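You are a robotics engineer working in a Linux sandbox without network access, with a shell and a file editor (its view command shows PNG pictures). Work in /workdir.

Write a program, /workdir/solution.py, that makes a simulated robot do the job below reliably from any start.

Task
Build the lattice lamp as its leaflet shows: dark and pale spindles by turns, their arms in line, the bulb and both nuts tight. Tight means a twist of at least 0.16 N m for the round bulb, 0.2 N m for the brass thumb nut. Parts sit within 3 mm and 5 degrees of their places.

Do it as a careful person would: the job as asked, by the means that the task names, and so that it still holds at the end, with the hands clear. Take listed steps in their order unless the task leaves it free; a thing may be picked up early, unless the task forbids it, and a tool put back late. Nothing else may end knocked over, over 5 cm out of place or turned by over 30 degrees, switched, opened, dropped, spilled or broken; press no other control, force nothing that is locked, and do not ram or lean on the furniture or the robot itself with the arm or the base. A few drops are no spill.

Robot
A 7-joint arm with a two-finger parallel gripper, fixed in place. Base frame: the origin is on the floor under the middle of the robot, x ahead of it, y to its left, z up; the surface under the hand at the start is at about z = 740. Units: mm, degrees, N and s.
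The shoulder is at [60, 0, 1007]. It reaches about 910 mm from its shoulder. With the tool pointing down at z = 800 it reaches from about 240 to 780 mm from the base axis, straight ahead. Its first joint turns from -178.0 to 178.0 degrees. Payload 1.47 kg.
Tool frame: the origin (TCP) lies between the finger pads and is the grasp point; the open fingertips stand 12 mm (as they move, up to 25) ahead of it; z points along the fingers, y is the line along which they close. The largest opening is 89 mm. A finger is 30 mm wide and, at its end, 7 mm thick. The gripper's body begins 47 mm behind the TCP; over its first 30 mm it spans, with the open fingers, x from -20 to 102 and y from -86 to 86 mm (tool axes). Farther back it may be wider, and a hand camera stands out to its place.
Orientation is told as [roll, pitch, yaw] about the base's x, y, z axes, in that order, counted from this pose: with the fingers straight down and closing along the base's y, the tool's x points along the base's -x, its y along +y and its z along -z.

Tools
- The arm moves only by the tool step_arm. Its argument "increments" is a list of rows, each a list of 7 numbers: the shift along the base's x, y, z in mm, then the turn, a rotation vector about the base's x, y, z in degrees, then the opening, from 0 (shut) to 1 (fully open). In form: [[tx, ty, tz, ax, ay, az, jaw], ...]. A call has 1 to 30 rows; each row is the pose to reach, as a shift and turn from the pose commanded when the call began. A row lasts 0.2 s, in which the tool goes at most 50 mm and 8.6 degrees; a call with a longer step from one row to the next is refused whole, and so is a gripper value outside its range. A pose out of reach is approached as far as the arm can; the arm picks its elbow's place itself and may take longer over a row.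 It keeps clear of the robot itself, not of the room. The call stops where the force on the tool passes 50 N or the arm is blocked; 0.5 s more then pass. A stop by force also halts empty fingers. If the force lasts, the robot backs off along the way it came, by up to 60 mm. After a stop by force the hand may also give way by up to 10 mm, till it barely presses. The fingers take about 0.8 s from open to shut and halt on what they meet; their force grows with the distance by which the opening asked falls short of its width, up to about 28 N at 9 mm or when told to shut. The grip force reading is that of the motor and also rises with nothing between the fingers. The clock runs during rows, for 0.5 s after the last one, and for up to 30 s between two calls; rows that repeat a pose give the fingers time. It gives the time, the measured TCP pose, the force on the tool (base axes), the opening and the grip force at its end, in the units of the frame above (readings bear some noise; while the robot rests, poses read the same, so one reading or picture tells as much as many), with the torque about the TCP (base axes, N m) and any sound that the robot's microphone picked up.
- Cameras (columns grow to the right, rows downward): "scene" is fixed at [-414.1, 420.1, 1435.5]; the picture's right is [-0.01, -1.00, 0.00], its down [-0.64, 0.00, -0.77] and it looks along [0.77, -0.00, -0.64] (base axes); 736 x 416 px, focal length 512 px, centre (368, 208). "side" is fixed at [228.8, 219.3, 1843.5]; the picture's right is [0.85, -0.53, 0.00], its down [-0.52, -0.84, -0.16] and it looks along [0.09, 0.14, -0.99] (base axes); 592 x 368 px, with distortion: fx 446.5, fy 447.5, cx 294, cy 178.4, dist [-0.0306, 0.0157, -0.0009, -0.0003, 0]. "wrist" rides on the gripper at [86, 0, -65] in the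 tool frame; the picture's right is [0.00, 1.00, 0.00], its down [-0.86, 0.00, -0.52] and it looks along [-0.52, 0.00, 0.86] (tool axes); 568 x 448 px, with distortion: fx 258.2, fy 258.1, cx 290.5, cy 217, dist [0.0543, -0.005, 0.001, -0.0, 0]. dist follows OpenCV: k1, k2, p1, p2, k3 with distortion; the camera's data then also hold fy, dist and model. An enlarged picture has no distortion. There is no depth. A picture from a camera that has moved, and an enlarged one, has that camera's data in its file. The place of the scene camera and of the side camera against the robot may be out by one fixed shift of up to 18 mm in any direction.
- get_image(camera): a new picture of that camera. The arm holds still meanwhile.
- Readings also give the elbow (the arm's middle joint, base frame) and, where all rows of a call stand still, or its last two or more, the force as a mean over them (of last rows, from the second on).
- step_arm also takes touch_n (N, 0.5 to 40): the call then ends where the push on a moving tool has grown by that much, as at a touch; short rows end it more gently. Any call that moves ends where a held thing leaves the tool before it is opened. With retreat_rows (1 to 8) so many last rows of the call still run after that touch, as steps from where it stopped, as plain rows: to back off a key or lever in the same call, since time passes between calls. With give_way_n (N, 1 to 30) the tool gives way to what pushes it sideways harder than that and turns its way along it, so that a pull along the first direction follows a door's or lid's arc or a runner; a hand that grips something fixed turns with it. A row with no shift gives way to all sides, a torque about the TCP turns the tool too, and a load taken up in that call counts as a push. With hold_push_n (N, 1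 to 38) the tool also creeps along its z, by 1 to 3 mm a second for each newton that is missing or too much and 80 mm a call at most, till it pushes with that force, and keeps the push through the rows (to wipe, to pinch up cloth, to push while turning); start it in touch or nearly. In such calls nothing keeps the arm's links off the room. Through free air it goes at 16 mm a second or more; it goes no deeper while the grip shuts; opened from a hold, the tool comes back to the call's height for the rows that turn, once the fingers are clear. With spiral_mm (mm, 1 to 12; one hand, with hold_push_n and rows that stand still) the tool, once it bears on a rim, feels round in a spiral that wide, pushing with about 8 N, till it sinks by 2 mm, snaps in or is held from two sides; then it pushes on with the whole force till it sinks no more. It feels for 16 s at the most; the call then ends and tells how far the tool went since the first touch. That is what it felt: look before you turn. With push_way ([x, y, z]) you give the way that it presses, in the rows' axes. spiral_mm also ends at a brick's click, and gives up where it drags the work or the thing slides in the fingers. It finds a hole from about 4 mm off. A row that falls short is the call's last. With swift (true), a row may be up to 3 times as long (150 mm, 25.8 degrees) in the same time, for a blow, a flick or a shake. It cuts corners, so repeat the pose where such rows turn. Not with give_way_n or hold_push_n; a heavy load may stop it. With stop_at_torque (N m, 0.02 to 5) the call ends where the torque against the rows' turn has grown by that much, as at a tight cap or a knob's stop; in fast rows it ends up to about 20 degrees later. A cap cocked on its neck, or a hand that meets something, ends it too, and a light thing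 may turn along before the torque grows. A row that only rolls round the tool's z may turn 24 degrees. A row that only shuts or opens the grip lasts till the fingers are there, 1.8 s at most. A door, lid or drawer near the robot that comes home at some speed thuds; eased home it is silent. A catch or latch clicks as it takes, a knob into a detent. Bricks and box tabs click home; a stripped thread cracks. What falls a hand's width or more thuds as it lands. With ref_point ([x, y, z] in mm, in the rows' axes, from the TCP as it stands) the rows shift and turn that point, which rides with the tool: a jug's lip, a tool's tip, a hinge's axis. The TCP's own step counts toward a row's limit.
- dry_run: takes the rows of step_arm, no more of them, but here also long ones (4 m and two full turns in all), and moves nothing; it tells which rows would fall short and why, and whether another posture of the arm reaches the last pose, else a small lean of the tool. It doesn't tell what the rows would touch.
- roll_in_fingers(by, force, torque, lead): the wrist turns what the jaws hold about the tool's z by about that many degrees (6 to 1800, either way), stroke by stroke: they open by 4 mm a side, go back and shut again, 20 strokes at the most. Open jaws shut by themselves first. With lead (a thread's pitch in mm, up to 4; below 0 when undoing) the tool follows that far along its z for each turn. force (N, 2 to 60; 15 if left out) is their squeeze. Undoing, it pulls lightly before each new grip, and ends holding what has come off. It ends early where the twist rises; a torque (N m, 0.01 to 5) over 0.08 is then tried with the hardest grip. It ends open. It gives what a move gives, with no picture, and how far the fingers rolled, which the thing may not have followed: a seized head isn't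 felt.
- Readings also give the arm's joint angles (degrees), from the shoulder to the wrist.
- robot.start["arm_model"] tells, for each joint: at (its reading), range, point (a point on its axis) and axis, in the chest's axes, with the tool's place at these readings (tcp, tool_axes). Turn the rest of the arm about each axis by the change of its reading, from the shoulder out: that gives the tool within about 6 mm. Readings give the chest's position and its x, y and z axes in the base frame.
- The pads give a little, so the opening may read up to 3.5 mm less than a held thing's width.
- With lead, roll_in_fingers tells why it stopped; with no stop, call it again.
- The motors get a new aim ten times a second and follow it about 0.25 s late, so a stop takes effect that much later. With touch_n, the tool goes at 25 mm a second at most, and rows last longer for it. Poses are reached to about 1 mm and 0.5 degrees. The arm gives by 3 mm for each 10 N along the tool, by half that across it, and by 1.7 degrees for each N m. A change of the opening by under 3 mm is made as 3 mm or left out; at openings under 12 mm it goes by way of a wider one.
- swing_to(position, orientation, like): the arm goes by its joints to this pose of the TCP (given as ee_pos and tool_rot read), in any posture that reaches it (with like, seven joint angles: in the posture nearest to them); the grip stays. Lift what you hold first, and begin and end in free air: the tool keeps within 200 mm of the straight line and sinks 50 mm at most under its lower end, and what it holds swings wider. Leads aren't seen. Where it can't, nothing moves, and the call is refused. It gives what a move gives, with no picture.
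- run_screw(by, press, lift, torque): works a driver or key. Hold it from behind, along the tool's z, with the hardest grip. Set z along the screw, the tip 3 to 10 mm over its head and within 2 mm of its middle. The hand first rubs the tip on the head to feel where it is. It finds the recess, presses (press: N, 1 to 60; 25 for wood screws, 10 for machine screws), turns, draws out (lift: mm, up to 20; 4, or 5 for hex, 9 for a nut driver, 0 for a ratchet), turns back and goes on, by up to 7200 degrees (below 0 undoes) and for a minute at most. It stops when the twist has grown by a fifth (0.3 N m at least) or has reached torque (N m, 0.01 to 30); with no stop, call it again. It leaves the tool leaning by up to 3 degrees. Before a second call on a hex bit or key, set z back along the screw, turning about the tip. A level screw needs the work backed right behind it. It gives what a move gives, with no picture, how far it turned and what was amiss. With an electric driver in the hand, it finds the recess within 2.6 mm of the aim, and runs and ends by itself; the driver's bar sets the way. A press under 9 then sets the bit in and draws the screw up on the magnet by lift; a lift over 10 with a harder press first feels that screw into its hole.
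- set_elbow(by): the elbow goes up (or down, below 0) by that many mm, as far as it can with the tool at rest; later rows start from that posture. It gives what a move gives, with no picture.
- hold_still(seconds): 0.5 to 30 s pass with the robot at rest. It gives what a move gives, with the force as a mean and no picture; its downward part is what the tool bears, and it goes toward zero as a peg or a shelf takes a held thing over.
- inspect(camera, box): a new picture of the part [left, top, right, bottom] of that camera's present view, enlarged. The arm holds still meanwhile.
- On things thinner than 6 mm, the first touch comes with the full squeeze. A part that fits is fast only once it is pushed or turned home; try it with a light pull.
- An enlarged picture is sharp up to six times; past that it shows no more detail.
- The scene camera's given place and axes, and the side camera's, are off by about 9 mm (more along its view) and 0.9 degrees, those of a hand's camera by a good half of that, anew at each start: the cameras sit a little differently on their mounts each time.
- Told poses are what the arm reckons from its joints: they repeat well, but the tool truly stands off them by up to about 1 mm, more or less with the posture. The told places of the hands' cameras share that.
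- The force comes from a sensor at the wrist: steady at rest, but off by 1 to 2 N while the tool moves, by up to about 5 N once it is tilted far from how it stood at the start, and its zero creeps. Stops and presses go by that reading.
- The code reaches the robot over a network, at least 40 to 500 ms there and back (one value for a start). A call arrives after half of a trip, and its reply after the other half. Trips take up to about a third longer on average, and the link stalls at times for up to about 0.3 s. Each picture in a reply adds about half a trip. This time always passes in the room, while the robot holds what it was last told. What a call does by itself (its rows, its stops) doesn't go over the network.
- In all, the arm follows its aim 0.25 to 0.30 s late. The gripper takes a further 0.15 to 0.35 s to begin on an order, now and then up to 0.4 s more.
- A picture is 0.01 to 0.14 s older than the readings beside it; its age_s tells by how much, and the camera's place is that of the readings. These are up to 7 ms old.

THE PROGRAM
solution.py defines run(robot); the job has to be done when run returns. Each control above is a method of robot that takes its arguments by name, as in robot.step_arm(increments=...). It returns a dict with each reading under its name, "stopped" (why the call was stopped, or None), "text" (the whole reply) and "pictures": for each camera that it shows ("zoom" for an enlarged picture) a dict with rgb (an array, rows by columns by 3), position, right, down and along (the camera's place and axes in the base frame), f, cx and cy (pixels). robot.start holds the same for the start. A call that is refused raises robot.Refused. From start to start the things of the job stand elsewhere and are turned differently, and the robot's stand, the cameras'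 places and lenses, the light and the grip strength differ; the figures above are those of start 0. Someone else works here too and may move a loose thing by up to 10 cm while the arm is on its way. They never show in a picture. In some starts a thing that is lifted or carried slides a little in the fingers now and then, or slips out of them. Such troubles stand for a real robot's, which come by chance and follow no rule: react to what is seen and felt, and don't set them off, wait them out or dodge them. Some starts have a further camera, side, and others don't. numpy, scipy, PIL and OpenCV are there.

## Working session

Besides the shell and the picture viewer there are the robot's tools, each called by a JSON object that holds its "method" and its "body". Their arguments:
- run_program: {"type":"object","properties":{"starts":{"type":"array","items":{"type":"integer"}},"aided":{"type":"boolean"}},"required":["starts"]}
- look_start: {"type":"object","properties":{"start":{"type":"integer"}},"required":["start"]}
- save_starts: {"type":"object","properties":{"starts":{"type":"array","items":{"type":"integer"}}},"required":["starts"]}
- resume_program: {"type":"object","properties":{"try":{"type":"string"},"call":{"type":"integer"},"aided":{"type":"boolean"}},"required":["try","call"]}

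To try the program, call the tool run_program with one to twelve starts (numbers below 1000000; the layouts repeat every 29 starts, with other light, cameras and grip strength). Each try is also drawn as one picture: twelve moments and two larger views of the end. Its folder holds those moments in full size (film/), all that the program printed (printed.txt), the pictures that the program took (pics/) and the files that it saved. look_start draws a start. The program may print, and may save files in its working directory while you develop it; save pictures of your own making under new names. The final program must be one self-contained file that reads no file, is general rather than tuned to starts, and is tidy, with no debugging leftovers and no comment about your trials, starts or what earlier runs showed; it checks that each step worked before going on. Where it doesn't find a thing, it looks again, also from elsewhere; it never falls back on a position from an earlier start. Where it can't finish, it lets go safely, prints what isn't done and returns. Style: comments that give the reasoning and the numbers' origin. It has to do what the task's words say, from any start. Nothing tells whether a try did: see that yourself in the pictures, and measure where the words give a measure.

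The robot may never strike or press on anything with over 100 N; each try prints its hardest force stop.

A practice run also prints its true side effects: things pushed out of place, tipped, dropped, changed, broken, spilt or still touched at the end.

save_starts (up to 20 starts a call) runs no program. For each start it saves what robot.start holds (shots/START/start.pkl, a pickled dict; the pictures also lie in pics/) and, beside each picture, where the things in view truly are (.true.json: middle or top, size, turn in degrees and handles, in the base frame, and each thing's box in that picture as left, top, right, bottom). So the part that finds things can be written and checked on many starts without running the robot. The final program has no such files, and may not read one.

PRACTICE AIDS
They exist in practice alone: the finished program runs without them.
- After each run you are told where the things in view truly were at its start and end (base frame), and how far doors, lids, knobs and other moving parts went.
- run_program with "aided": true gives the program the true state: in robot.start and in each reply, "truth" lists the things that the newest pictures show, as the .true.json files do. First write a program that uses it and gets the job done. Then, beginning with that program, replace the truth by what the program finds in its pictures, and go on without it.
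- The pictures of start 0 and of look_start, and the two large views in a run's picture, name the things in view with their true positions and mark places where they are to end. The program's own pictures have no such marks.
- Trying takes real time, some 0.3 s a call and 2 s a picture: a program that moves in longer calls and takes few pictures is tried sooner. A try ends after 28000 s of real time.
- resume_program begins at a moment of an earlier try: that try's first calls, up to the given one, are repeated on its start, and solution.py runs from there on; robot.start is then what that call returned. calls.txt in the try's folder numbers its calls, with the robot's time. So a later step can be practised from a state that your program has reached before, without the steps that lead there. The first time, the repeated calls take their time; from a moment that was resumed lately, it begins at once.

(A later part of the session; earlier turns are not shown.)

```bash
cd /workdir; grep -v '^  #' runs/044_start12/log.txt | sed -n '/DROPPED bulb/,/BUILD lower left post/p' | cut -c1-200 | head -80; echo ......;  grep -v '^  #' runs/044_start12/log.txt | sed -n '/DROPPED dark/,$p' | grep -v -E "^(TRUTH|lowered|refit|  rejected|judge .* True)" | cut -c1-200 | head -120
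```

```text
PRINT DROPPED bulb [361.8, -472.9, 850.4]
lowered [1.0, -1.5, 39.3] calls 2
PRINT bulb: the part slipped out
CHECKPOINT 91 RECOVER bulb t 162.9
TRUTH [('spindle', [472.0, -298.0, 791.0], 0), ('spindle', [400.0, -360.0, 780.0], 0), ('spindle', [478.0, -394.0, 791.0], 0), ('spindle', [481.0, -442.0, 791.0], 0), ('spindle', [487.0, -568.0, 780.0
recognise 6s missing {} gone []
+ bulb 0.30/0.72 [353.0, -476.0, 784.0] lean 0 
  rejected [('bulb', 0.0, [316.0, -716.0, 758.0]), ('bulb', 0.0, [351.0, -705.0, 758.0])]
CHECKPOINT 115 BUILD bulb t 201.7
plan bulb cost 0.0 tilt 0 final True take [353.0, -476.4, 813.2, -180.0, 0.0, -105.0] put [527.8, -106.2, 872.4, -179.9, 0.0, -105.3] 0.2s
look 120 bulb 0.87/206 [-0.0, -0.0, -0.4, 0.0, -0.0, 0.0] 
plan bulb cost -2.5 tilt 0 final True take [353.0, -476.4, 812.9, -180.0, 0.0, -105.0] put [527.8, -106.2, 872.4, -179.9, 0.0, -105.3] 0.2s
take 124 0.81/491 [0.2, 0.1, -0.1, 0.0, 0.0, 0.0]  w 45.6
in hand 133 0.60/328 0.60/328 0.56/310 0.58/247 0.60/328 [-0.0, 0.0, 0.0, 0.0, 0.0, -0.0]  
refit plinth 0.80/328 [-0.7, -0.5, -0.4, -0.0, 0.0, -0.1]
lowered [2.4, -0.8, -6.8] calls 67
    TEXT fingers rolled: 60.0 | strokes: 1 | stopped: the grip shut on nothing
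refit plinth 0.77/4041 [0.7, 0.5, -0.5, -0.0, -0.0, 0.1]
judge 220 bulb False 0.16/316 [-0.1, -0.0, -2.7, -0.0, 0.0, -0.0] 
PRINT bulb: the part is not seen to sit right
CHECKPOINT 220 RECOVER bulb t 385.4
TRUTH [(' plinth', [488.0, -106.0, 845.0], 0), ('spindle', [472.0, -298.0, 791.0], 0)]
refit plinth 0.77/4244 [0.2, 0.0, 0.0, 0.0, -0.0, 0.0]
judge 238 bulb False 0.15/319 [-0.1, -0.0, -2.7, -0.0, 0.0, -0.0] 
recognise 7s missing {} gone []
+ bulb 0.58/-0.77 [551.0, -57.0, 782.0] lean 71 
  rejected [('bulb', 0.01, [719.0, -337.0, 758.0])]
CHECKPOINT 260 BUILD bulb t 462.9
plan bulb cost 7.1 tilt 60 final False take [555.0, -77.0, 798.1, -152.6, -7.1, 72.5] put [348.4, -477.2, 807.8, 180.0, 60.0, -135.0] 0.1s
look 267 bulb 0.87/262 [-0.6, 0.3, -0.9, -2.0, 0.4, 0.9] 
plan bulb cost 4.6 tilt 60 final False take [555.5, -75.6, 799.2, -152.7, -5.1, 73.4] put [348.4, -477.2, 807.8, 180.0, 60.0, -135.0] 0.1s
take 271 0.54/580 [-0.0, -0.1, -0.1, -0.1, -0.0, -0.0]  w 44.3
in hand 281 0.33/211 0.33/211 0.47/219 0.50/259 0.47/219 [-4.6, -4.6, -4.5, 0.0, -0.0, -0.0] ACCEPTED 
refit holder 0.75/313 [0.1, 1.4, 0.1, 0.0, -0.0, -0.1]
lowered [0.1, 1.3, 12.3] calls 10
in hand 296 0.40/215 0.40/215 0.47/198 0.55/261 0.40/215 [0.0, 0.0, 0.0, -0.0, -0.0, -0.0]  
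refit holder 0.81/298 [-0.4, -0.2, -0.3, 0.0, -0.0, -0.1]
lowered [2.3, -0.4, 12.4] calls 45
PRINT bulb: the part does not go in
CHECKPOINT 341 RECOVER bulb t 603.1
TRUTH [('spindle', [472.0, -298.0, 791.0], 0), ('spindle', [400.0, -360.0, 780.0], 0), ('spindle', [478.0, -394.0, 791.0], 0), ('spindle', [481.0, -442.0, 791.0], 0), ('spindle', [487.0, -568.0, 780.0
in hand 347 0.28/215 0.28/215 0.48/213 0.51/223 0.48/213 [0.2, -0.1, -2.7, -0.0, 0.0, 0.0] ACCEPTED 
refit holder 0.81/301 [0.3, 0.2, 0.1, 0.0, -0.0, -0.0]
lowered [2.7, -0.6, 14.3] calls 54
in hand 405 0.44/213 0.44/213 0.46/216 0.49/258 0.44/213 [0.0, 0.0, 0.0, -0.0, -0.0, 0.0]  
refit holder 0.81/296 [0.2, -0.5, -0.0, 0.0, -0.0, -0.0]
lowered [2.0, -0.7, 14.3] calls 55
PRINT setting a part aside: the part does not go in
PRINT LAID DOWN [345.9, -628.0, 853.8, 179.8, 42.0, -164.2]
recognise 7s missing {} gone []
+ bulb 0.60/-0.79 [326.0, -574.0, 758.0] lean 70 
  rejected []
CHECKPOINT 488 BUILD bulb t 831.4
plan bulb cost 5.3 tilt 36 final False take [338.8, -554.0, 773.7, 179.2, -34.4, -121.6] put [353.8, -475.8, 811.2, 180.0, 36.0, -105.0] 0.1s
look 492 bulb 0.13/300 [4.4, 2.9, -0.4, 0.2, 0.4, -1.4] 
PRINT bulb: the part is not where it was
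CHECKPOINT 492 RECOVER bulb t 844.9
TRUTH [('spindle', [400.0, -360.0, 780.0], 0), ('spindle', [478.0, -394.0, 791.0], 0), ('spindle', [481.0, -442.0, 791.0], 0), ('spindle', [487.0, -568.0, 780.0], 0)]
recognise 7s missing {} gone []
+ bulb 0.55/-0.76 [309.0, -684.0, 758.0] lean 70 
  rejected []
CHECKPOINT 514 BUILD bulb t 883.5
plan bulb cost 5.9 tilt 36 final False take [285.9, -686.2, 773.7, -178.4, -34.4, 3.9] put [350.8, -474.1, 811.2, 180.0, 36.0, -135.0] 0.1s
look 521 bulb 0.82/308 [0.3, 0.1, 0.4, 0.0, 0.0, 0.1] 
plan bulb cost 3.3 tilt 36 final False take [286.2, -686.2, 774.1, -178.4, -34.4, 4.0] put [362.0, -471.1, 811.2, 180.0, 36.0, -15.0] 0.1s
take 525 0.83/613 [0.2, -0.0, 0.3, -0.0, 0.0, -0.1]  w 44.1
in hand 534 0.75/223 0.75/223 0.81/223 0.77/229 0.75/223 [-0.0, 0.0, -0.0, 0.0, 0.0, -0.0]  
refit holder 0.82/218 [-0.0, -0.4, 0.1, 0.0, 0.0, 0.1]
lowered [-0.1, -0.5, -0.1] calls 5
plan bulb cost 0.0 tilt 0 final True take [355.5, -469.8, 813.5, -180.0, 0.0, -14.9] put [527.9, -106.0, 871.6, -180.0, -0.1, -15.3] 0.1s
look 546 bulb 0.96/207 [-0.5, -0.7, -0.1, -0.0, -0.0, -0.0] 
plan bulb cost -2.5 tilt 0 final True take [355.0, -470.4, 813.4, -180.0, 0.0, -14.9] put [527.9, -106.0, 871.6, -180.0, -0.1, -15.3] 0.1s
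take 550 0.88/490 [0.2, 0.0, 0.2, 0.0, -0.0, 0.0]  w 44.1
in hand 559 0.82/304 0.82/304 0.83/307 0.83/308 0.82/304 [-0.0, 0.0, 0.0, 0.0, -0.0, 0.0]  
refit plinth 0.76/269 [0.2, -0.1, 0.0, 0.0, -0.0, 0.0]
lowered [0.2, -0.2, 0.6] calls 4
    TEXT fingers rolled: 360.0 | strokes: 4
    TEXT fingers rolled: 360.0 | strokes: 4
    TEXT fingers rolled: 332.0 | strokes: 5 | stopped: the twist at the wrist rose to the torque asked for
refit plinth 0.77/4034 [-0.4, 0.1, -0.1, -0.0, 0.1, -0.0]
......
PRINT DROPPED dark spindle [534.0, 15.1, 894.1]
PRINT upper spindle 4: the part slipped out
CHECKPOINT 1109 RECOVER upper spindle 4 t 2133.6
judge 1120 upper spindle 4 False 0.19/907 [2.2, 6.6, 2.3, -13.6, 8.1, 38.3] TRUE [-2.5, 29.1, -83.7] tilt 0 vs 15.5 yaw -40.4
recognise 44s missing {} gone []
+ dark spindle 0.39/-0.66 [505.0, 3.0, 773.0] lean 90 TRUE [-0.4, 0.6, 0.2] tilt 90 vs 89.8 yaw 0.0
CHECKPOINT 1148 BUILD upper spindle 4 t 2220.1
FORCED STROKE 0.2 [505.2, -8.6, 810.3, 180.0, 25.0, 30.0]
PRINT RAKED dark spindle [505.0, 3.0, 773.0] lean 90 by [42.0, 28.0, 0.0]
PRINT upper spindle 4: the part was drawn into the open and is looked for anew
CHECKPOINT 1154 RECOVER upper spindle 4 t 2265.8
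judge 1165 upper spindle 4 False 0.18/898 [2.3, 1.4, 1.9, -5.6, 6.8, 22.8] TRUE [-2.7, 34.3, -83.6] tilt 0 vs 8.7 yaw -23.9
recognise 40s missing {} gone []
+ dark spindle 0.39/-0.66 [515.0, 13.0, 773.0] lean 90 TRUE [-0.1, 0.2, -0.1] tilt 90 vs 89.8 yaw 0.1
CHECKPOINT 1195 BUILD upper spindle 4 t 2352.5
plan upper spindle 4 cost 8.8 tilt 60 final False take [514.4, 40.5, 795.1, -179.1, -30.2, -89.5] put [491.7, -287.4, 818.5, 180.0, 60.0, 30.0] 0.2s
look 1200 dark spindle 0.76/614 [-0.2, -0.2, -0.3, 0.3, 0.0, -0.1] TRUE [0.1, 0.4, 0.5] tilt 90 vs 89.9 yaw 0.2
plan upper spindle 4 cost 6.1 tilt 60 final False take [514.2, 40.2, 794.7, -179.2, -29.9, -89.6] put [456.8, -314.1, 818.5, 180.0, 60.0, -135.0] 0.2s
take 1204 0.75/1239 [-0.0, 0.1, 0.4, 0.4, -0.2, 0.0] TRUE [-68.9, -46.8, 40.4] tilt 0 vs 89.5 yaw 89.2 w 18.1
in hand 1213 0.56/422 0.56/422 0.71/415 0.78/386 0.78/386 [2.4, 2.4, -0.5, 1.3, -1.3, -0.0] ACCEPTED TRUE [1.5, 1.2, -0.2] tilt 1 vs 0.1 yaw 0.1
plan upper spindle 4 cost 0.4 tilt 0 final True take [471.6, -299.0, 805.5, 180.0, -0.0, -45.0] put [445.4, -141.6, 909.7, -179.9, -0.0, -90.2] 0.1s
look 1226 dark spindle 0.90/494 [0.9, -0.5, 0.2, 0.1, 0.1, -0.2] TRUE [-0.6, 0.6, 0.2] tilt 0 vs 0.1 yaw 0.1
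plan upper spindle 4 cost -2.3 tilt 0 final True take [472.7, -299.6, 805.8, 180.0, 0.1, -45.1] put [445.4, -141.6, 909.7, -179.9, -0.0, -90.2] 0.1s
take 1230 0.89/1037 [-0.1, 0.0, -0.1, 0.0, 0.0, 0.0] TRUE [-0.5, 0.6, 50.3] tilt 0 vs 0.2 yaw 0.1 w 18.1
in hand 1239 0.85/464 0.85/464 0.85/455 0.85/463 0.85/464 [0.0, 0.0, 0.0, 0.0, -0.0, -0.0]  TRUE [-0.0, 0.4, -0.1] tilt 0 vs 0.2 yaw 0.1
CHECKPOINT 1249 BUILD upper spindle 3 t 2472.6
plan upper spindle 3 cost 0.3 tilt 0 final True take [554.3, 149.8, 805.9, 180.0, -0.0, -0.1] put [446.4, -105.6, 909.7, -179.9, -0.0, -90.2] 0.1s
look 1255 pale spindle 0.91/495 [0.2, 0.3, -0.0, 0.0, 0.1, -0.3] TRUE [-0.6, -0.1, 0.1] tilt 0 vs 0.1 yaw 0.4
plan upper spindle 3 cost -2.2 tilt 0 final True take [554.6, 150.1, 805.9, -180.0, 0.1, -0.4] put [446.4, -105.6, 909.7, -179.9, -0.0, -90.2] 0.0s
take 1259 0.86/1039 [-0.1, 0.1, 0.2, -0.0, 0.1, -0.0] TRUE [-0.6, -0.2, 49.9] tilt 0 vs 0.2 yaw 0.4 w 18.1
in hand 1268 0.82/455 0.82/455 0.84/455 0.84/455 0.82/455 [0.0, 0.0, 0.0, 0.0, 0.0, -0.0]  TRUE [0.4, 0.6, -0.3] tilt 1 vs 0.3 yaw 0.2
judge 1279 upper spindle 3 False 0.41/400 [-0.2, -1.2, 7.2, -0.2, 0.7, -1.7] TRUE [-1.8, 7.8, -5.9] tilt 10 vs 0.7 yaw -29.1
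PRINT upper spindle 3: the part is not seen to sit right
CHECKPOINT 1279 RECOVER upper spindle 3 t 2521.6
judge 1289 upper spindle 4 False 0.17/929 [1.3, -1.8, 6.2, 2.3, 8.0, -69.8] TRUE [-3.3, -33.7, -87.9] tilt 0 vs 7.7 yaw 55.0
judge 1296 upper spindle 1 False 0.19/871 [3.7, 5.4, 1.1, -4.3, -4.6, -88.5] TRUE [-6.2, -70.8, 0.3] tilt 10 vs 5.7 yaw 57.8
judge 1289 upper spindle 5 False 0.19/898 [1.6, 11.2, 1.3, -21.3, 13.0, 37.1] TRUE [-3.4, 67.3, 0.0] tilt 10 vs 24.5 yaw -71.0
judge 1286 upper spindle 3 False 0.69/918 [-1.8, 6.1, 1.0, -9.1, -2.6, -30.4] TRUE [-0.4, 0.5, 0.4] tilt 10 vs 9.4 yaw 0.1
recognise 83s missing {'pale spindle': 1} gone []
+ dark spindle 0.32/-0.60 [510.0, -176.0, 778.0] lean 79 TRUE [-0.4, -0.4, 0.0] tilt 79 vs 79.2 yaw 0.6
+ pale spindle 0.20/-0.69 [523.0, -74.0, 773.0] lean 90 TRUE [-0.0, 0.1, -0.1] tilt 90 vs 90.0 yaw 0.2
recognise 13s missing {'pale spindle': 1} gone []
recognise 6s missing {'pale spindle': 1} gone []
recognise 12s missing {'pale spindle': 1} gone []
recognise 12s missing {'pale spindle': 1} gone []
recognise 17s missing {'pale spindle': 1} gone []
recognise 26s missing {'pale spindle': 1} gone []
recognise 22s missing {'pale spindle': 1} gone []
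recognise 11s missing {'pale spindle': 1} gone []
recognise 18s missing {'pale spindle': 1} gone []
recognise 11s missing {'pale spindle': 1} gone []
recognise 16s missing {'pale spindle': 1} gone []
recognise 17s missing {'pale spindle': 1} gone []
recognise 8s missing {'pale spindle': 1} gone []
recognise 14s missing {'pale spindle': 1} gone []
CHECKPOINT 1632 BUILD upper spindle 5 t 3399.9
plan upper spindle 5 cost 0.8 tilt -10 final True take [444.0, -99.3, 910.6, 175.1, -2.0, 59.8] put [446.6, -175.3, 909.8, -179.9, -10.0, -90.2] 0.1s
look 1637 pale spindle 0.83/434 [-0.1, 0.7, 1.2, -0.5, 0.1, -0.5] TRUE [-0.4, -0.7, -0.7] tilt 10 vs 9.9 yaw 0.6
plan upper spindle 5 cost -1.7 tilt -10 final True take [444.0, -98.0, 911.7, 174.9, -1.5, 59.3] put [446.6, -175.3, 909.8, -179.9, -10.0, -90.2] 0.1s
take 1641 0.85/928 [-0.1, -0.2, -0.8, 0.2, -0.0, 0.2] TRUE [-0.3, 29.7, -83.0] tilt 0 vs 9.8 yaw 29.4 w 18.1
in hand 1652 0.73/405 0.73/405 0.74/443 0.74/443 0.73/405 [0.0, 0.0, 0.0, 0.0, 0.0, 0.0]  TRUE [-0.4, 0.2, -0.2] tilt 0 vs 0.0 yaw 0.1
CHECKPOINT 1661 BUILD upper spindle 1 t 3462.7
plan upper spindle 1 STROKE cost 1.7 [527.5, -56.5, 804.9, -140.0, 0.0, 120.0] [42.0, 28.0, 0.0]
PRINT RAKED pale spindle [523.0, -74.0, 773.0] lean 90 by [42.0, 28.0, 0.0]
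PRINT upper spindle 1: stopped in row 1: the held thing left the tool; the commanded pose is now the measured one
CHECKPOINT 1663 RECOVER upper spindle 1 t 3477.7
judge 1681 upper spindle 1 False 0.18/871 [2.8, -7.9, 1.5, 18.4, -11.2, 87.4] TRUE [-3.3, -27.8, -83.0] tilt 0 vs 19.5 yaw 89.0
recognise 22s missing {'pale spindle': 1} gone []
recognise 13s missing {'pale spindle': 1} gone []
recognise 13s missing {'pale spindle': 1} gone []
recognise 13s missing {'pale spindle': 1} gone []
recognise 6s missing {'pale spindle': 1} gone []
recognise 14s missing {'pale spindle': 1} gone []
recognise 11s missing {'pale spindle': 1} gone []
recognise 12s missing {'pale spindle': 1} gone []
recognise 24s missing {'pale spindle': 1} gone []
recognise 14s missing {'pale spindle': 1} gone []
recognise 20s missing {'pale spindle': 1} gone []
recognise 20s missing {'pale spindle': 1} gone []
recognise 15s missing {'pale spindle': 1} gone []
recognise 21s missing {'pale spindle': 1} gone []
recognise 14s missing {'pale spindle': 1} gone []
recognise 9s missing {'pale spindle': 1} gone []
recognise 13s missing {'pale spindle': 1} gone []
CHECKPOINT 2064 BUILD upper spindle 1 t 4456.8
plan upper spindle 1 STROKE cost 1.6 [527.5, -56.5, 804.9, -140.0, 0.0, 120.0] [42.0, 28.0, 0.0]
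PRINT RAKED pale spindle [523.0, -74.0, 773.0] lean 90 by [42.0, 28.0, 0.0]
PRINT upper spindle 1: the part was drawn into the open and is looked for anew
CHECKPOINT 2073 RECOVER upper spindle 1 t 4502.2
judge 2092 upper spindle 1 False 0.18/866 [2.6, 5.4, 0.3, -6.5, -2.1, -84.1] TRUE [-3.2, -41.1, -82.0] tilt 0 vs 6.3 yaw 82.5
recognise 30s missing {'pale spindle': 1} gone []
+ pale spindle 0.22/-0.72 [545.0, -62.0, 773.0] lean 90 TRUE [-0.4, -0.2, -0.0] tilt 90 vs 90.0 yaw 0.0
recognise 12s missing {'pale spindle': 1} gone []
recognise 17s missing {'pale spindle': 1} gone []
recognise 16s missing {'pale spindle': 1} gone []
recognise 5s missing {'pale spindle': 1} gone []
recognise 10s missing {'pale spindle': 1} gone []
recognise 11s missing {'pale spindle': 1} gone []
recognise 22s missing {'pale spindle': 1} gone []
recognise 12s missing {'pale spindle': 1} gone []
recognise 12s missing {'pale spindle': 1} gone []
recognise 21s missing {'pale spindle': 1} gone []
recognise 17s missing {'pale spindle': 1} gone []
recognise 18s missing {'pale spindle': 1} gone []
recognise 13s missing {'pale spindle': 1} gone []
recognise 13s missing {'pale spindle': 1} gone []
recognise 15s missing {'pale spindle': 1} gone []
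CHECKPOINT 2440 BUILD upper spindle 1 t 5401.8
plan upper spindle 1 cost 0.9 tilt 60 final False take [583.3, -74.1, 790.5, -162.3, -28.8, 146.2] put ROUGH 0.1s
look 2448 pale spindle 0.75/553 [-0.4, 0.4, 0.2, -0.3, 0.7, -0.0] TRUE [0.0, -0.6, 0.1] tilt 90 vs 89.5 yaw 0.1
plan upper spindle 1 cost -1.8 tilt 60 final False take [583.0, -73.6, 790.0, -161.6, -29.2, 145.8] put ROUGH 0.1s
take 2452 0.76/1219 [-0.1, -0.1, -0.2, -0.9, 0.2, -0.0] TRUE [-99.9, -7.5, 40.2] tilt 0 vs 89.7 yaw 23.1 w 16.4
PRINT LAID DOWN [378.6, 372.8, 822.1, -161.9, -29.3, 145.8]
PRINT upper spindle 1: the part was laid in the open and is looked for anew
CHECKPOINT 2463 RECOVER upper spindle 1 t 5468.6
recognise 14s missing {'pale spindle': 1} gone []
+ pale spindle 0.30/0.70 [341.0, 382.0, 749.0] lean 90 TRUE [-0.2, -0.2, 0.2] tilt 90 vs 90.0 yaw -0.2
recognise 12s missing {'pale spindle': 1} gone []
recognise 11s missing {'pale spindle': 1} gone []
recognise 13s missing {'pale spindle': 1} gone []
```

```bash
cd /workdir; grep -n -E "BUILD upper spindle (4|3)|RECOVER upper spindle 3" runs/044_start12/log.txt | head; awk '/^take 1230/,/RECOVER upper spindle 3/' runs/044_start12/log.txt | cut -c1-260; grep -A1 "CHECKPOINT 1249" runs/044_start12/log.txt | cut -c1-1200;  grep -A1 "CHECKPOINT 1279" runs/044_start12/log.txt | cut -c1-1200
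```

```text
1043:CHECKPOINT 1092 BUILD upper spindle 4 t 2103.2
1092:CHECKPOINT 1148 BUILD upper spindle 4 t 2220.1
1135:CHECKPOINT 1195 BUILD upper spindle 4 t 2352.5
1189:CHECKPOINT 1249 BUILD upper spindle 3 t 2472.6
1220:CHECKPOINT 1279 RECOVER upper spindle 3 t 2521.6
2227:CHECKPOINT 2857 BUILD upper spindle 4 t 6389.8
2307:CHECKPOINT 2983 BUILD upper spindle 4 t 6630.1
2336:CHECKPOINT 3012 BUILD upper spindle 3 t 6692.0
2338:CHECKPOINT 3012 RECOVER upper spindle 3 t 6692.0
2560:CHECKPOINT 3379 BUILD upper spindle 3 t 7562.3
take 1230 0.89/1037 [-0.1, 0.0, -0.1, 0.0, 0.0, 0.0] TRUE [-0.5, 0.6, 50.3] tilt 0 vs 0.2 yaw 0.1 w 18.1
  #1235 2x[-0.1,-0.2,39.3,0,-0.1,0.2,0] -> [472.2,-299.6,894.8] F[0,-0.1,0.3] T[-0.02,0.01,-0.02] w18.1  
  #1236 10x[-27,158.2,105,-0.2,0.1,-45.3,0] -> [445,-141.6,1000.1] F[0,-0.1,0.3] T[-0.01,0,-0.01] w18.1 j[-24,-12,4,124,1,68,69] 
  #1237 2x[0,0,-53.3,-0,0,-0,0] -> [445.3,-141.3,946.7] F[-0.3,-0.1,0.3] T[-0.01,-0.02,-0.02] w18.1  
in hand 1239 0.85/464 0.85/464 0.85/455 0.85/463 0.85/464 [0.0, 0.0, 0.0, 0.0, -0.0, -0.0]  TRUE [-0.0, 0.4, -0.1] tilt 0 vs 0.2 yaw 0.1
refit middle rail 0.57/37 [0.8, -0.0, 0.0, -0.0, 0.0, 0.0]
  #1240 1x[1,-0.1,0.3,0,-0.1,-0,0] -> [446.4,-141.3,947] F[0.1,-0.2,0.2] T[0.01,0.03,-0.01] w18.1  
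  #1241 5x[0,0,-24.4,0,0,0,0]{'touch_n': 6.0} -> [446.5,-141.8,922.6] F[0.1,-0.5,0.2] T[0.04,0.02,-0.03] w18.1  
  #1242 6x[0,0,-8.5,0,0,0,0]{'touch_n': 14.0} -> [446.6,-141.9,916.2] F[-1.8,0.5,4.2] T[0.03,0.12,-0.02] w18.1  
  #1243 1x[-0.7,0.4,0,0,0,0,0]{'touch_n': 14.0} -> [445.9,-141.3,913.7] F[-0.1,-1.2,0.4] T[-0.07,0.04,-0.01] w18.1  
  #1244 5x[0,0,-6.5,0,0,0,0]{'touch_n': 9.0} -> [445.9,-141.5,909.7] F[-1.4,0.1,4.5] T[0.02,0.14,-0.02] w18.1  
lowered [-0.3, 0.4, -0.1] calls 5
  #1245 1x[0,0,0,0,0,0,0.3] -> [445.8,-141.4,909.6] F[0.4,-0.3,0.2] T[0,0.06,-0.01] w27.9  
  #1246 4x[0,0,15,0,0,0,0.3] -> [445.5,-141.6,922.6] F[0,-0.3,0.3] T[0.01,0.02,-0.02] w27.9  
  #1247 3x[0,0,35,0,0,0,0.3] -> [445.9,-141.3,958.2] F[0.1,-0.1,0.3] T[0,0.04,-0.03] w27.9  
judge 1249 upper spindle 4 True 0.86/371 [-0.4, 0.7, -0.7, -0.0, -0.0, -0.1] TRUE [0.2, -0.1, 0.9] tilt 0 vs 0.1 yaw 0.3
CHECKPOINT 1249 BUILD upper spindle 3 t 2472.6
plan upper spindle 3 cost 0.3 tilt 0 final True take [554.3, 149.8, 805.9, 180.0, -0.0, -0.1] put [446.4, -105.6, 909.7, -179.9, -0.0, -90.2] 0.1s
  #1250 1x[0,0,0,0,0,0,0.3] -> [445.9,-141.3,957.8] F[0.1,-0.3,0.1] T[0.03,0.03,-0.03] w30.9  
  #1251 1x[0.2,0,20,0,-0,0.1,0.3] -> [445.2,-141.1,977.9] F[-0.2,-0.1,0.6] T[-0.01,-0.01,-0.02] w30.9  
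  #1252 13x[108.4,291.1,0,-0.1,0.1,90,0.3] -> [554.9,149.5,978.1] F[0.2,-0.3,0.4] T[0.03,0.04,-0.02] w30.9 j[-2,9,21,104,-4,67,20] 
  #1253 4x[0,0,-111.9,-0,-0,0,0.3] -> [554.6,150.2,866.1] F[0.3,0,0.3] T[-0.03,0.04,-0.03] w30.9  
look 1255 pale spindle 0.91/495 [0.2, 0.3, -0.0, 0.0, 0.1, -0.3] TRUE [-0.6, -0.1, 0.1] tilt 0 vs 0.1 yaw 0.4
plan upper spindle 3 cost -2.2 tilt 0 final True take [554.6, 150.1, 805.9, -180.0, 0.1, -0.4] put [446.4, -105.6, 909.7, -179.9, -0.0, -90.2] 0.0s
  #1256 1x[0.3,0.5,-10.1,0.1,0.1,-0.3,0.3] -> [554.5,150.7,856] F[0.2,-0.1,0.1] T[-0.01,0.04,-0.02] w30.9  
  #1257 10x[0,0,-50,0,0,0,0.3]{'touch_n': 6.0} -> [554.3,150.3,805.2] F[0.1,-0.1,0.2] T[-0.02,0.02,-0.01] w30.9 j[0,23,18,117,-10,42,24] 
  #1260 1x[0,0,0,0,0,0,0] -> [554.4,150.2,805.5] F[-0.1,0,0.2] T[-0.03,0.01,-0.01] w18.1  
  #1262 5x[0,0,20,0,0,0,0]{'touch_n': 12.0} -> [555,149.8,825.4] F[0,-0.2,-0.1] T[0,0,-0.02] w18.1  
  #1263 2x[0,0,30,0,0,0,0] -> [555,149.8,855.6] F[0.2,-0.2,-0.1] T[0.01,0.03,-0.02] w18.1  
take 1259 0.86/1039 [-0.1, 0.1, 0.2, -0.0, 0.1, -0.0] TRUE [-0.6, -0.2, 49.9] tilt 0 vs 0.2 yaw 0.4 w 18.1
  #1264 2x[0.5,-0.4,38.7,0.1,0,-0,0] -> [555,150.3,894.1] F[0.1,-0.3,-0.1] T[0.01,0.03,-0.03] w18.1  
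  #1265 17x[-108.6,-255.2,66.7,-0.3,-0.1,-89.9,0] -> [446.6,-105.1,961.1] F[0.3,-0.4,0.2] T[0.02,0.05,-0.02] w18.1 j[-17,-13,2,131,0,61,75] 
  #1266 1x[0,0,-15,-0,0,-0,0] -> [446.6,-105.4,945.7] F[0.2,-0.4,0.1] T[0.02,0.04,-0.01] w18.1  
in hand 1268 0.82/455 0.82/455 0.84/455 0.84/455 0.82/455 [0.0, 0.0, 0.0, 0.0, 0.0, -0.0]  TRUE [0.4, 0.6, -0.3] tilt 1 vs 0.3 yaw 0.2
refit middle rail 0.56/35 [0.6, -0.0, 0.0, 0.0, 0.0, -0.0]
  #1269 1x[0.5,-0,-0.3,0.1,-0.1,-0,0] -> [446.6,-105.3,945.7] F[0.2,-0.3,0.3] T[0.02,0.04,-0.01] w18.1  
  #1270 5x[0,0,-23.6,0,0,0,0]{'touch_n': 6.0} -> [447,-105.5,921.8] F[0.1,-0.3,0.2] T[0,0.04,-0.02] w18.1  
  #1271 6x[0,0,-8.5,0,0,0,0]{'touch_n': 14.0} -> [447.1,-105.5,916.3] F[-2.9,0.1,6.3] T[0.09,0.13,-0.01] w18.1  
  #1272 1x[-0.8,0.1,0,0,0,0,0]{'touch_n': 14.0} -> [447.1,-105.5,916.2] F[-2.9,0.1,6.3] T[0.09,0.14,-0.01] w18.1  
  #1273 1x[-0.8,0.1,0,0,0,0,0]{'touch_n': 14.0} -> [445.3,-105,913.6] F[0,-0.2,-0.1] T[0,0.02,-0.02] w18.1  
  #1274 5x[0,0,-6.5,0,0,0,0]{'touch_n': 9.0} -> [445.8,-105.2,909.8] F[-1.4,0,4.5] T[0.09,0.07,-0.01] w18.1  
lowered [-1.1, 0.1, 0.7] calls 6
  #1275 1x[0,0,0,0,0,0,0.3] -> [445.7,-105.2,909.8] F[0,-0.5,0.2] T[0.05,0.01,-0.02] w27.9  
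  #1276 3x[0,0,15,0,0,0,0.3] -> [445.2,-105.2,922.4] F[0.2,-0.6,0] T[0.07,0.04,-0.01] w27.9  
  #1277 3x[0,0,35,0,0,0,0.3] -> [444.8,-104.9,956.8] F[0.1,-0.2,-0.4] T[0,0.05,-0.02] w27.9  
judge 1279 upper spindle 3 False 0.41/400 [-0.2, -1.2, 7.2, -0.2, 0.7, -1.7] TRUE [-1.8, 7.8, -5.9] tilt 10 vs 0.7 yaw -29.1
PRINT upper spindle 3: the part is not seen to sit right
CHECKPOINT 1279 RECOVER upper spindle 3 t 2521.6
CHECKPOINT 1249 BUILD upper spindle 3 t 2472.6
plan upper spindle 3 cost 0.3 tilt 0 final True take [554.3, 149.8, 805.9, 180.0, -0.0, -0.1] put [446.4, -105.6, 909.7, -179.9, -0.0, -90.2] 0.1s
CHECKPOINT 1279 RECOVER upper spindle 3 t 2521.6
TRUTH [(' plinth', [488.0, -106.0, 845.0], 0), ('spindle', [445.0, -105.0, 813.0], 0), ('spindle', [445.0, -177.0, 813.0], 0), ('spindle', [446.0, -33.0, 813.0], 0), ('spindle', [510.0, -176.0, 778.0], 101), ('spindle', [445.0, -141.0, 813.0], 0), ('spindle', [445.0, -99.0, 896.0], 170), ('spindle', [445.0, -69.0, 813.0], 0), ('spindle', [523.0, -74.0, 773.0], 90), ('ed post', [445.0, -209.0, 813.0], 0), ('ed post', [446.0, -2.0, 895.0], 0), ('ed post', [445.0, -208.0, 895.0], 0), ('ed post', [446.0, -2.0, 813.0], 0), ('le rail', [445.0, -105.0, 854.0], 0)]
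```

```bash
cd /workdir; cat dev/h.py; cat dev/dv.py; ls runs/044_start12 runs/044_start12/v | head -40
```

```text
# ---- development harness ----
import pickle, time, builtins, os, traceback
from PIL import Image
np.set_printoptions(suppress=True,precision=2,linewidth=170)
_log=open('log.txt','w')
def log(*a): builtins.print(*a,file=_log,flush=True)
def print(*a): log('PRINT',*a); builtins.print(*a)
def show(T): return np.r_[T[:3,3].round(1), Rotation.from_matrix(T[:3,:3]).as_euler('xyz',degrees=True).round(1)].tolist()
def diff(A,B):
    "B against A: shift of the origin and turn, base axes"
    return np.r_[(B[:3,3]-A[:3,3]).round(1),np.degrees(untwist(B@inverse(A))[3:]).round(1)].tolist()
class Proxy:
    def __init__(s,robot,n=0): s.r=robot; s.n=n; s.start=robot.start; s.Refused=robot.Refused; s.truth=None
    def __getattr__(s,name):
        def call(**k):
            r=getattr(s.r,name)(**k); s.n+=1
            if r.get('truth'): s.truth=r['truth']
            if name not in ('get_image','inspect','hold_still'):
                o={a:b for a,b in k.items() if a!='increments'}
                inc=k.get('increments'); d=f"{len(inc)}x{np.round(inc[-1],1).tolist()}" if inc else ''
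                if name=='dry_run': log(f'  #{s.n} dry',r['text'][:200]); return r
                st=(r['stopped'] or '').replace('the force on the tool changed by as much as was asked','TOUCH')
                log(f"  #{s.n} {name if name!='step_arm' else ''}{d}{o or ''} -> {r['ee_pos']} F{r['wrist_force']} T{r['ft_torque']} w{r['gripper_width']} {'j'+str(np.round(r['joint angles']).astype(int).tolist()) if len(k.get('increments',()))>8 else ''} {st[:170]}".replace(', ',',').replace('.0,',',').replace('.0]',']'))
                t=r['text']
                if name in('roll_in_fingers',) or 'sound' in t or 'spiral_mm' in k: log('    TEXT',' | '.join(l for l in t.split('\n') if not l.startswith(('ee_pos','tool_rot','wrist_f','ft_t','gripper_w','grip_f','joint a','elbow','chest','time','joints allow','mean f'))))
            return r
        return call
def overlay(view,things,others=()):
    im=(255*(view.rgb/255.)**.7).astype('uint8')
    for t in things:
        X,n=view.outline(t.shape,t.pose,[o for o in others if o is not t])
        for u in view.project(X)[0]: cv2.circle(im,(int(round(u[0])),int(round(u[1]))),0,(0,255,255),-1)
    return im
def state(w):
    return dict(n=w.robot.n,things=[(t.kind,t.pose.copy(),t.place) for t in w.table.things],outline=w.table.outline,error=w.arm.camera.error,mount=w.arm.camera.mount,tone=w.arm.camera.table_tone,jaw=w.arm.jaw,aim=w.arm.aim,
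        held=w.table.things.index(w.held) if w.held else None,in_hand=w.in_hand,grip=grips(w.held.kind).index(w.grip) if w.held and not w.grip.rough else None,extra={k:v for k,v in vars(w).items() if isinstance(v,(int,float,str,np.ndarray,set))})
def checkpoint(w,name=''):
    os.makedirs('ck',exist_ok=True); d=state(w); d['start']=w.start0; pickle.dump(d,open(f'ck/{w.robot.n}.pkl','wb')); log('CHECKPOINT',w.robot.n,name,'t',w.arm.reply['time'])
_W=[]
def _view(s,picture,_old=Arm.view):
    v=_old(s,picture)
    if _W:
        w=_W[0]; w.track(); os.makedirs('v',exist_ok=True); v.n=w.robot.n
        pic=dict(picture); pic['rgb']=cv2.imencode('.png',np.ascontiguousarray(picture['rgb'][...,:3]))[1]
        pickle.dump(dict(state(w),pic=pic,tool=s.pose,opening=s.opening,truth=w.robot.truth),open(f'v/{v.n}.pkl','wb'))
    return v
Arm.view=_view
_M=[]
def _match(thing,views,others,_old=match):
    r=_old(thing,views,others)
    if _W and views and hasattr(views[-1],'n') and not _W[0].__dict__.get('quiet'):
        v=views[-1]; v.drawn=getattr(v,'drawn',{}); v.drawn[thing.kind,tuple((thing.centre/30).round())]=Thing(thing.kind,thing.pose.copy(),thing.shape); _M.append((v,thing.kind,r,thing.pose.copy()))
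    return r
match=_match
def flush():
    for v in {id(m[0]):m[0] for m in _M}.values(): Image.fromarray(overlay(v,v.drawn.values())).save(f'v/{v.n}.jpg',quality=92)
    out=list(_M); _M.clear(); return out
def true_error(w,kind,pose):
    c=apply(pose,SHAPES[kind].centre); T=[q for q in (w.robot.truth or []) if q.get('name','').replace('bored ','')==kind and 'centre' in q]
    if not T: return ''
    q=min(T,key=lambda q:np.linalg.norm(q['centre']-c)); lean=angle_between(pose[:3,2],UP)
    return f"TRUE {(q['centre']-c).round(1).tolist()} tilt {min(q.get('tilt',0),180-q.get('tilt',0))} vs {min(lean,180-lean):.1f}"+(f" yaw {(q['yaw']-bearing(pose[:3,0])+90)%180-90:.1f}" if kind!='post' else '')
def sc(m): return f'{m[2][0]:.2f}/{m[2][1]}'
def wrapm(cls,name,after,before=None):
    if not hasattr(cls,name): return
    old=getattr(cls,name)
    def new(s,*a,**k):
        b=before(s,*a,**k) if before else None; r=None
        try: r=old(s,*a,**k); return r
        finally:
            try: after(s,r,b,*a,**k)
            except Exception: log(traceback.format_exc()[-300:])
    setattr(cls,name,new)
def _look(w,r,b,t,*a):
    m=flush(); log('look',m[-1][0].n,t.kind,sc(m[-1]),diff(b,t.pose),true_error(w,t.kind,t.pose))
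wrapm(Worker,'look',_look,lambda w,t,*a:t.pose.copy())
def _take(w,r,b,p,*a):
    m=flush(); log('take',m and m[-1][0].n,m and sc(m[-1]),m and diff(b,m[-1][3]),m and true_error(w,p.thing.kind,m[-1][3]),'w',w.arm.opening)
wrapm(Worker,'take',_take,lambda w,p,*a:p.thing.pose.copy())
def _lih(w,r,b,v,*a):
    m=flush(); t=w.held; log('in hand',v.n,' '.join(sc(x) for x in m),diff(m[0][3],m[-1][3]),'ACCEPTED' if np.abs(b-w.in_hand).max()>1e-6 else '',true_error(w,t.kind,m[0][3]))
wrapm(Worker,'look_in_hand',_lih,lambda w,*a:w.in_hand.copy())
def _lap(w,r,b,v):
    t=w.held; match(t,[v],w.table.others(t)); m=flush(); log('along panel',v.n,sc(m[-1]),'change in panel axes',show(inverse(b)@w.in_hand))
wrapm(Worker,'look_along_panel',_lap,lambda w,*a:w.in_hand.copy())
def _refit(tb,r,b,base,*a):
    flush(); log('refit',base.kind,f'{r[0]:.2f}/{r[1]}',diff(b,base.pose))
wrapm(Table,'refit',_refit,lambda tb,base,*a:base.pose.copy())
wrapm(Worker,'lower',lambda w,r,b,goal,*a:log('lowered',((w.arm.pose@w.in_hand)[:3,3]-goal[:3,3]).round(1).tolist(),'calls',w.robot.n-b),lambda w,*a:w.robot.n)
def _verify(w,r,b,t,*a):
    m=flush(); T=twin(t.kind,m[-1][3],b); log('judge',m[-1][0].n,t.name,r,sc(m[-1]),diff(b@shift(*SHAPES[t.kind].centre),T@shift(*SHAPES[t.kind].centre)),true_error(w,t.kind,m[-1][3]))
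wrapm(Builder,'sight',lambda w,r,b,p,v:p.kind=='panel' and log('sight panel',r and show(inverse(w.goal(p)[1])@r.pose)))
def _fit(thing,views,others,st,slacks=(3., 2., 1.2, .7, .4, .3),_old=fit):
    _old(thing,views,others,st,slacks)
    if _W and getattr(_W[0],'lining',None) is not None and 'spindle' in thing.kind: thing.te=true_error(_W[0],thing.kind,thing.pose).split(' ')[-1]; _W[0].lining.append(thing); match(thing,views,others)
fit=_fit
def _lined(w,r,b):
    flush(); P=w.table.plinth.pose
    for k in range(0,len(w.lining),10): log('arms',' '.join(f"{wrap(2*(bearing(t.pose[:3,0])-bearing(P[:3,0])))/2:.1f}({t.te})" for t in w.lining[k:k+10]))
    w.lining=None
wrapm(Builder,'line_up_arms',_lined,lambda w:setattr(w,'lining',[]))
wrapm(Builder,'push_flat',lambda w,r,b,t,y:log('PUSHED FLAT',t.place,round(y,1)))
wrapm(Builder,'start_thread',lambda w,r,b:log('STARTED THREAD'))
wrapm(Builder,'judge',_verify,lambda w,t,*a:w.goal(t)[1].copy())
def _confirm(w,r,b,t,V):
    if len(V)>2: m=flush(); log('confirm',t.kind,sc(m[-1]),show(t.pose))
wrapm(Worker,'confirm',_confirm)
def _plan(w,p,b,place,things,*a):
    if p and not p.grip: log(f'plan {place.name} STROKE cost {p.cost:.1f}',show(p.source),(p.goal-p.source)[:3,3].round().tolist())
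    elif p: log(f'plan {place.name} cost {p.cost:.1f} tilt {p.grip.tilt} final {p.final} take',show(p.source@p.grip.tool),'put',show(p.goal@p.grip.tool) if p.goal is not None else 'ROUGH',f'{time.process_time()-b:.1f}s')
wrapm(Builder,'plan',_plan,lambda *a:time.process_time())
def _quiet(tb,*a):
    _W[0].quiet=True; return list(tb.things),time.process_time()
def _rec(tb,r,b,*a):
    w=_W[0]; w.quiet=False; log(f'recognise {time.process_time()-b[1]:.0f}s missing',{k:tb.missing(k) for k in KIT if tb.missing(k)},'gone',[t.kind for t in b[0] if t not in tb.things])
    for t in tb.things:
        if t not in b[0]: log('  +' if len(b[0])<3 else '+',t.kind,f'{getattr(t,"sc",0):.2f}/{getattr(t,"ed",0):.2f}',t.centre.round().tolist(),'lean',round(t.lean),true_error(w,t.kind,t.pose))
    log('  rejected',[(t.kind,round(float(t.sc),2),t.centre.round().tolist()) for t in sorted((t for t in tb.rejected if not any(overlap(t,o) for o in tb.things)),key=lambda t:-t.sc)[:3]])
wrapm(Table,'recognise',_rec,_quiet)
def _trials(s,*a,_old=Table.trials):
    for q,e,t in _old(s,*a): t.sc=q; t.ed=e; yield q,e,t
Table.trials=_trials
def _fallen(s,*a,_old=Table.fallen):
    for q,e,t in _old(s,*a): t.sc=q; t.ed=-e; yield q,e,t
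Table.fallen=_fallen
wrapm(Worker,'rake',lambda w,r,b,p:log('PRINT RAKED',p.thing.kind,p.thing.centre.round().tolist(),'lean',round(p.thing.lean),'by',(p.goal-p.source)[:3,3].round().tolist()))
wrapm(Worker,'lay_down',lambda w,r,b:log('PRINT LAID DOWN',show(w.arm.pose)))
wrapm(Builder,'install',lambda w,r,b,p:None,lambda w,p:checkpoint(w,'BUILD '+p.name))
wrapm(Builder,'recover',lambda w,r,b,*a:None,lambda w,p,*a:(checkpoint(w,'RECOVER '+p.name),side(w,w.arm.pose[:3,3]-[0,0,40],110),log('TRUTH',[(q['name'][-7:],q['centre'],q['tilt']) for q in w.robot.truth or [] if np.linalg.norm(np.array(q['centre'])-w.arm.pose[:3,3])<250])))
def begin(robot,ck=None):
    if ck is None:
        w=Builder(Proxy(robot)); w.start0={k:v for k,v in robot.start.items()}
    else:
        d=pickle.load(open(f'/workdir/runs/{ck[0]}/ck/{ck[1]}.pkl','rb')); p=Proxy(robot,d['n']); p.start=d['start']; w=Builder(p); w.start0=d['start']
        vars(w).update(d['extra']); w.arm.note(robot.start); w.arm.jaw=d['jaw']; w.arm.aim=d.get('aim',w.arm.pose); w.arm.camera.error=d['error']; w.arm.camera.table_tone=d['tone']; w.table.outline=d['outline']
        for k,T,b in d['things']: t=Thing(k,T); t.place=b; w.table.things.append(t)
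        w.table.plinth=w.table.things[0]; w.held=None if d['held'] is None else w.table.things[d['held']]; w.in_hand=d['in_hand']
        if w.held: w.grip=grips(w.held.kind)[d['grip']]
    _W.append(w); return w
def side(w,p,h=70,cam='scene',name=None):
    sc=w.start0['pictures'][cam]; c=np.array(p)-sc['position']; d=c@sc['along']; u=sc['cx']+sc['f']*(c@sc['right'])/d; v=sc['cy']+sc['f']*(c@sc['down'])/d; r=sc['f']*h/d; H,W=sc['rgb'].shape[:2]
    pic=w.robot.inspect(camera=cam,box=[max(0,u-r*1.3),max(0,v-r),min(W,u+r*1.3),min(H,v+r)])['pictures']['zoom']
    os.makedirs('v',exist_ok=True); Image.fromarray((255*(pic['rgb'][...,:3]/255.)**.7).astype('uint8')).save(f'v/{w.robot.n}s.jpg',quality=92)
import sys, glob, pickle, time, json
sys.path.insert(0,'/workdir/dev')
from PIL import Image
import functools
for _f in sorted(glob.glob('/workdir/src/*.py')): exec(compile(open(_f).read(),_f,'exec'))
if 'finger_screen' not in globals():
    @functools.lru_cache(None)
    def finger_screen(w): return Shape(*[Box((-17,17),sorted((s*(w/2-1),s*(w/2+14))),(-45,27)) for s in (1,-1)])
    SHAPES={}
_C=Camera
def Camera():
    c=_C.__new__(_C); c.mount=shift(86,0,-65)@turn('z',90)@turn('x',-31.13); c.error=np.eye(4); c.table_tone=np.array([5.05,.03,.12],np.float32); return c
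def oldview(p,cam):
    T=np.eye(4); T[:3,:3]=p['R']; T[:3,3]=p['p']; return View(p,T,p['width'],cam)
def overlay(view,things,others=(),s=2,crop=True,gamma=.7,pad=12):
    im=cv2.resize((255*(view.rgb/255.)**gamma).astype('uint8'),None,fx=s,fy=s,interpolation=cv2.INTER_CUBIC); al=[]
    for t in things:
        X,n=view.outline(t.shape,t.pose,[o for o in others if o is not t]); uv=(view.project(X)[0]+.5)*s-.5; al.append(uv)
        for u in uv: cv2.circle(im,(int(round(u[0])),int(round(u[1]))),1 if s>1.5 else 0,(0,255,255),-1)
    if crop and sum(map(len,al)):
        al=np.vstack(al); lo=np.maximum(al.min(0)-pad*s,0).astype(int); hi=(al.max(0)+pad*s).astype(int); im=im[lo[1]:hi[1],lo[0]:hi[0]]
    return im
def hs(ims):
    h=max(i.shape[0] for i in ims); return np.hstack([np.pad(i,((0,h-i.shape[0]),(0,2),(0,0))) for i in ims])
def vs(ims):
    w=max(i.shape[1] for i in ims); return np.vstack([np.pad(i,((0,2),(0,w-i.shape[1]),(0,0))) for i in ims])
def sv(im,n='m'): Image.fromarray(im).save(f'/workdir/v/{n}.png')
def show(T): return np.r_[T[:3,3].round(1), Rotation.from_matrix(T[:3,:3]).as_euler('xyz',degrees=True).round(2)].tolist()
def tune(build,dims,thing,views,others=(),steps=(1.,.5,.25,.1),fixed=(),refit=None):
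    "coordinate search of dims on a sharp edge score"
    def score():
        thing.shape=SHAPES[thing.kind]=build(**dims); tot=0;n=0
        for v in views:
            X,nn=v.outline(thing.shape,thing.pose,others,gap=3.)
            if len(X)<3: continue
            o,s,sg=v.nearest_edges(X,nn,slack); tot+=(s*(np.exp(-.5*(o/sg)**2)-.4)).sum()
        return tot
    for st in steps:
        slack=max(st*.9,.25)
        for rep in range(2):
            for k in dims:
                if k in fixed: continue
                x=dims[k]; c=[]
                for d in (-1,-.5,0,.5,1):
                    dims[k]=x+d*st; c.append((score(),-abs(d),dims[k]))
                dims[k]=round(max(c)[2],3)
            score()
            if refit: refit(slack)
    return dims
np.set_printoptions(suppress=True,precision=2,linewidth=170)
def onz(v,uv,z):
    r=v.ray(np.array(uv,float)); e=v.pose[:3,3]; return e+r*(z-e[2])/r[2]
def tri(*pairs):
    A=np.zeros((3,3));b=np.zeros(3)
    for v,uv in pairs:
        r=unit(v.ray(np.array(uv,float))); M=np.eye(3)-np.outer(r,r); A+=M; b+=M@v.pose[:3,3]
    return np.linalg.solve(A,b)
def truth(s):
    tr=json.load(open(f'/workdir/shots/{s}/pics/000_scene.true.json')); return tr if isinstance(tr,list) else tr['things']
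STARTS=(1,2,4,8,10,13,14,17,18,19)
def loadworld(s):
    L=pickle.load(open(f'/workdir/runs/007_start{s}/log.pkl','rb')); cam=Camera(); th,ol,cam.error,cam.table_tone=pickle.load(open(f'/workdir/dev/world{s}.pkl','rb'))
    tb=Table(cam); tb.things=[Thing(*x) for x in th]; tb.plinth=tb.things[0]; tb.outline=ol
    return tb,[oldview(p,cam) for p in L[:20]]
def loadview(run,n,cam=None):
    d=pickle.load(open(sorted(glob.glob(f'/workdir/runs/*{run}'))[-1]+f'/v/{n}.pkl','rb'))
    if cam is None: cam=Camera(); cam.error=d['error']; cam.mount=d.get('mount',cam.mount); cam.table_tone=d['tone']
    if d['pic']['rgb'].ndim<3: d['pic']['rgb']=cv2.imdecode(d['pic']['rgb'],1)
    v=View(d['pic'],d['tool'],d['opening'],cam); v.d=d
    v.things=[Thing(k,T) for k,T,b in d['things']]
    for t,x in zip(v.things,d['things']): t.place=x[2][0] if isinstance(x[2],tuple) else x[2]
    v.held=None if d['held'] is None else v.things[d['held']]
    return v
def loadside(run,n):
    p=pickle.load(open(sorted(glob.glob(f'/workdir/runs/*{run}'))[-1]+f'/v/{n}s.pkl','rb')); return View(p,shift(0,0,5000),50,Camera())
runs/044_start12:
calls.txt
ck
film
film.png
log.txt
pics
printed.txt
solution.py
v

runs/044_start12/v:
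10.pkl
100.jpg
100.pkl
1003.jpg
1003.pkl
1009.jpg
1009.pkl
1013.jpg
1013.pkl
1021.jpg
1021.pkl
1031.jpg
1031.pkl
1038.jpg
1038.pkl
104.pkl
1042.jpg
1042.pkl
1052.jpg
1052.pkl
1061.jpg
1061.pkl
1067.jpg
1067.pkl
1071.jpg
1071.pkl
108.pkl
1083.jpg
```

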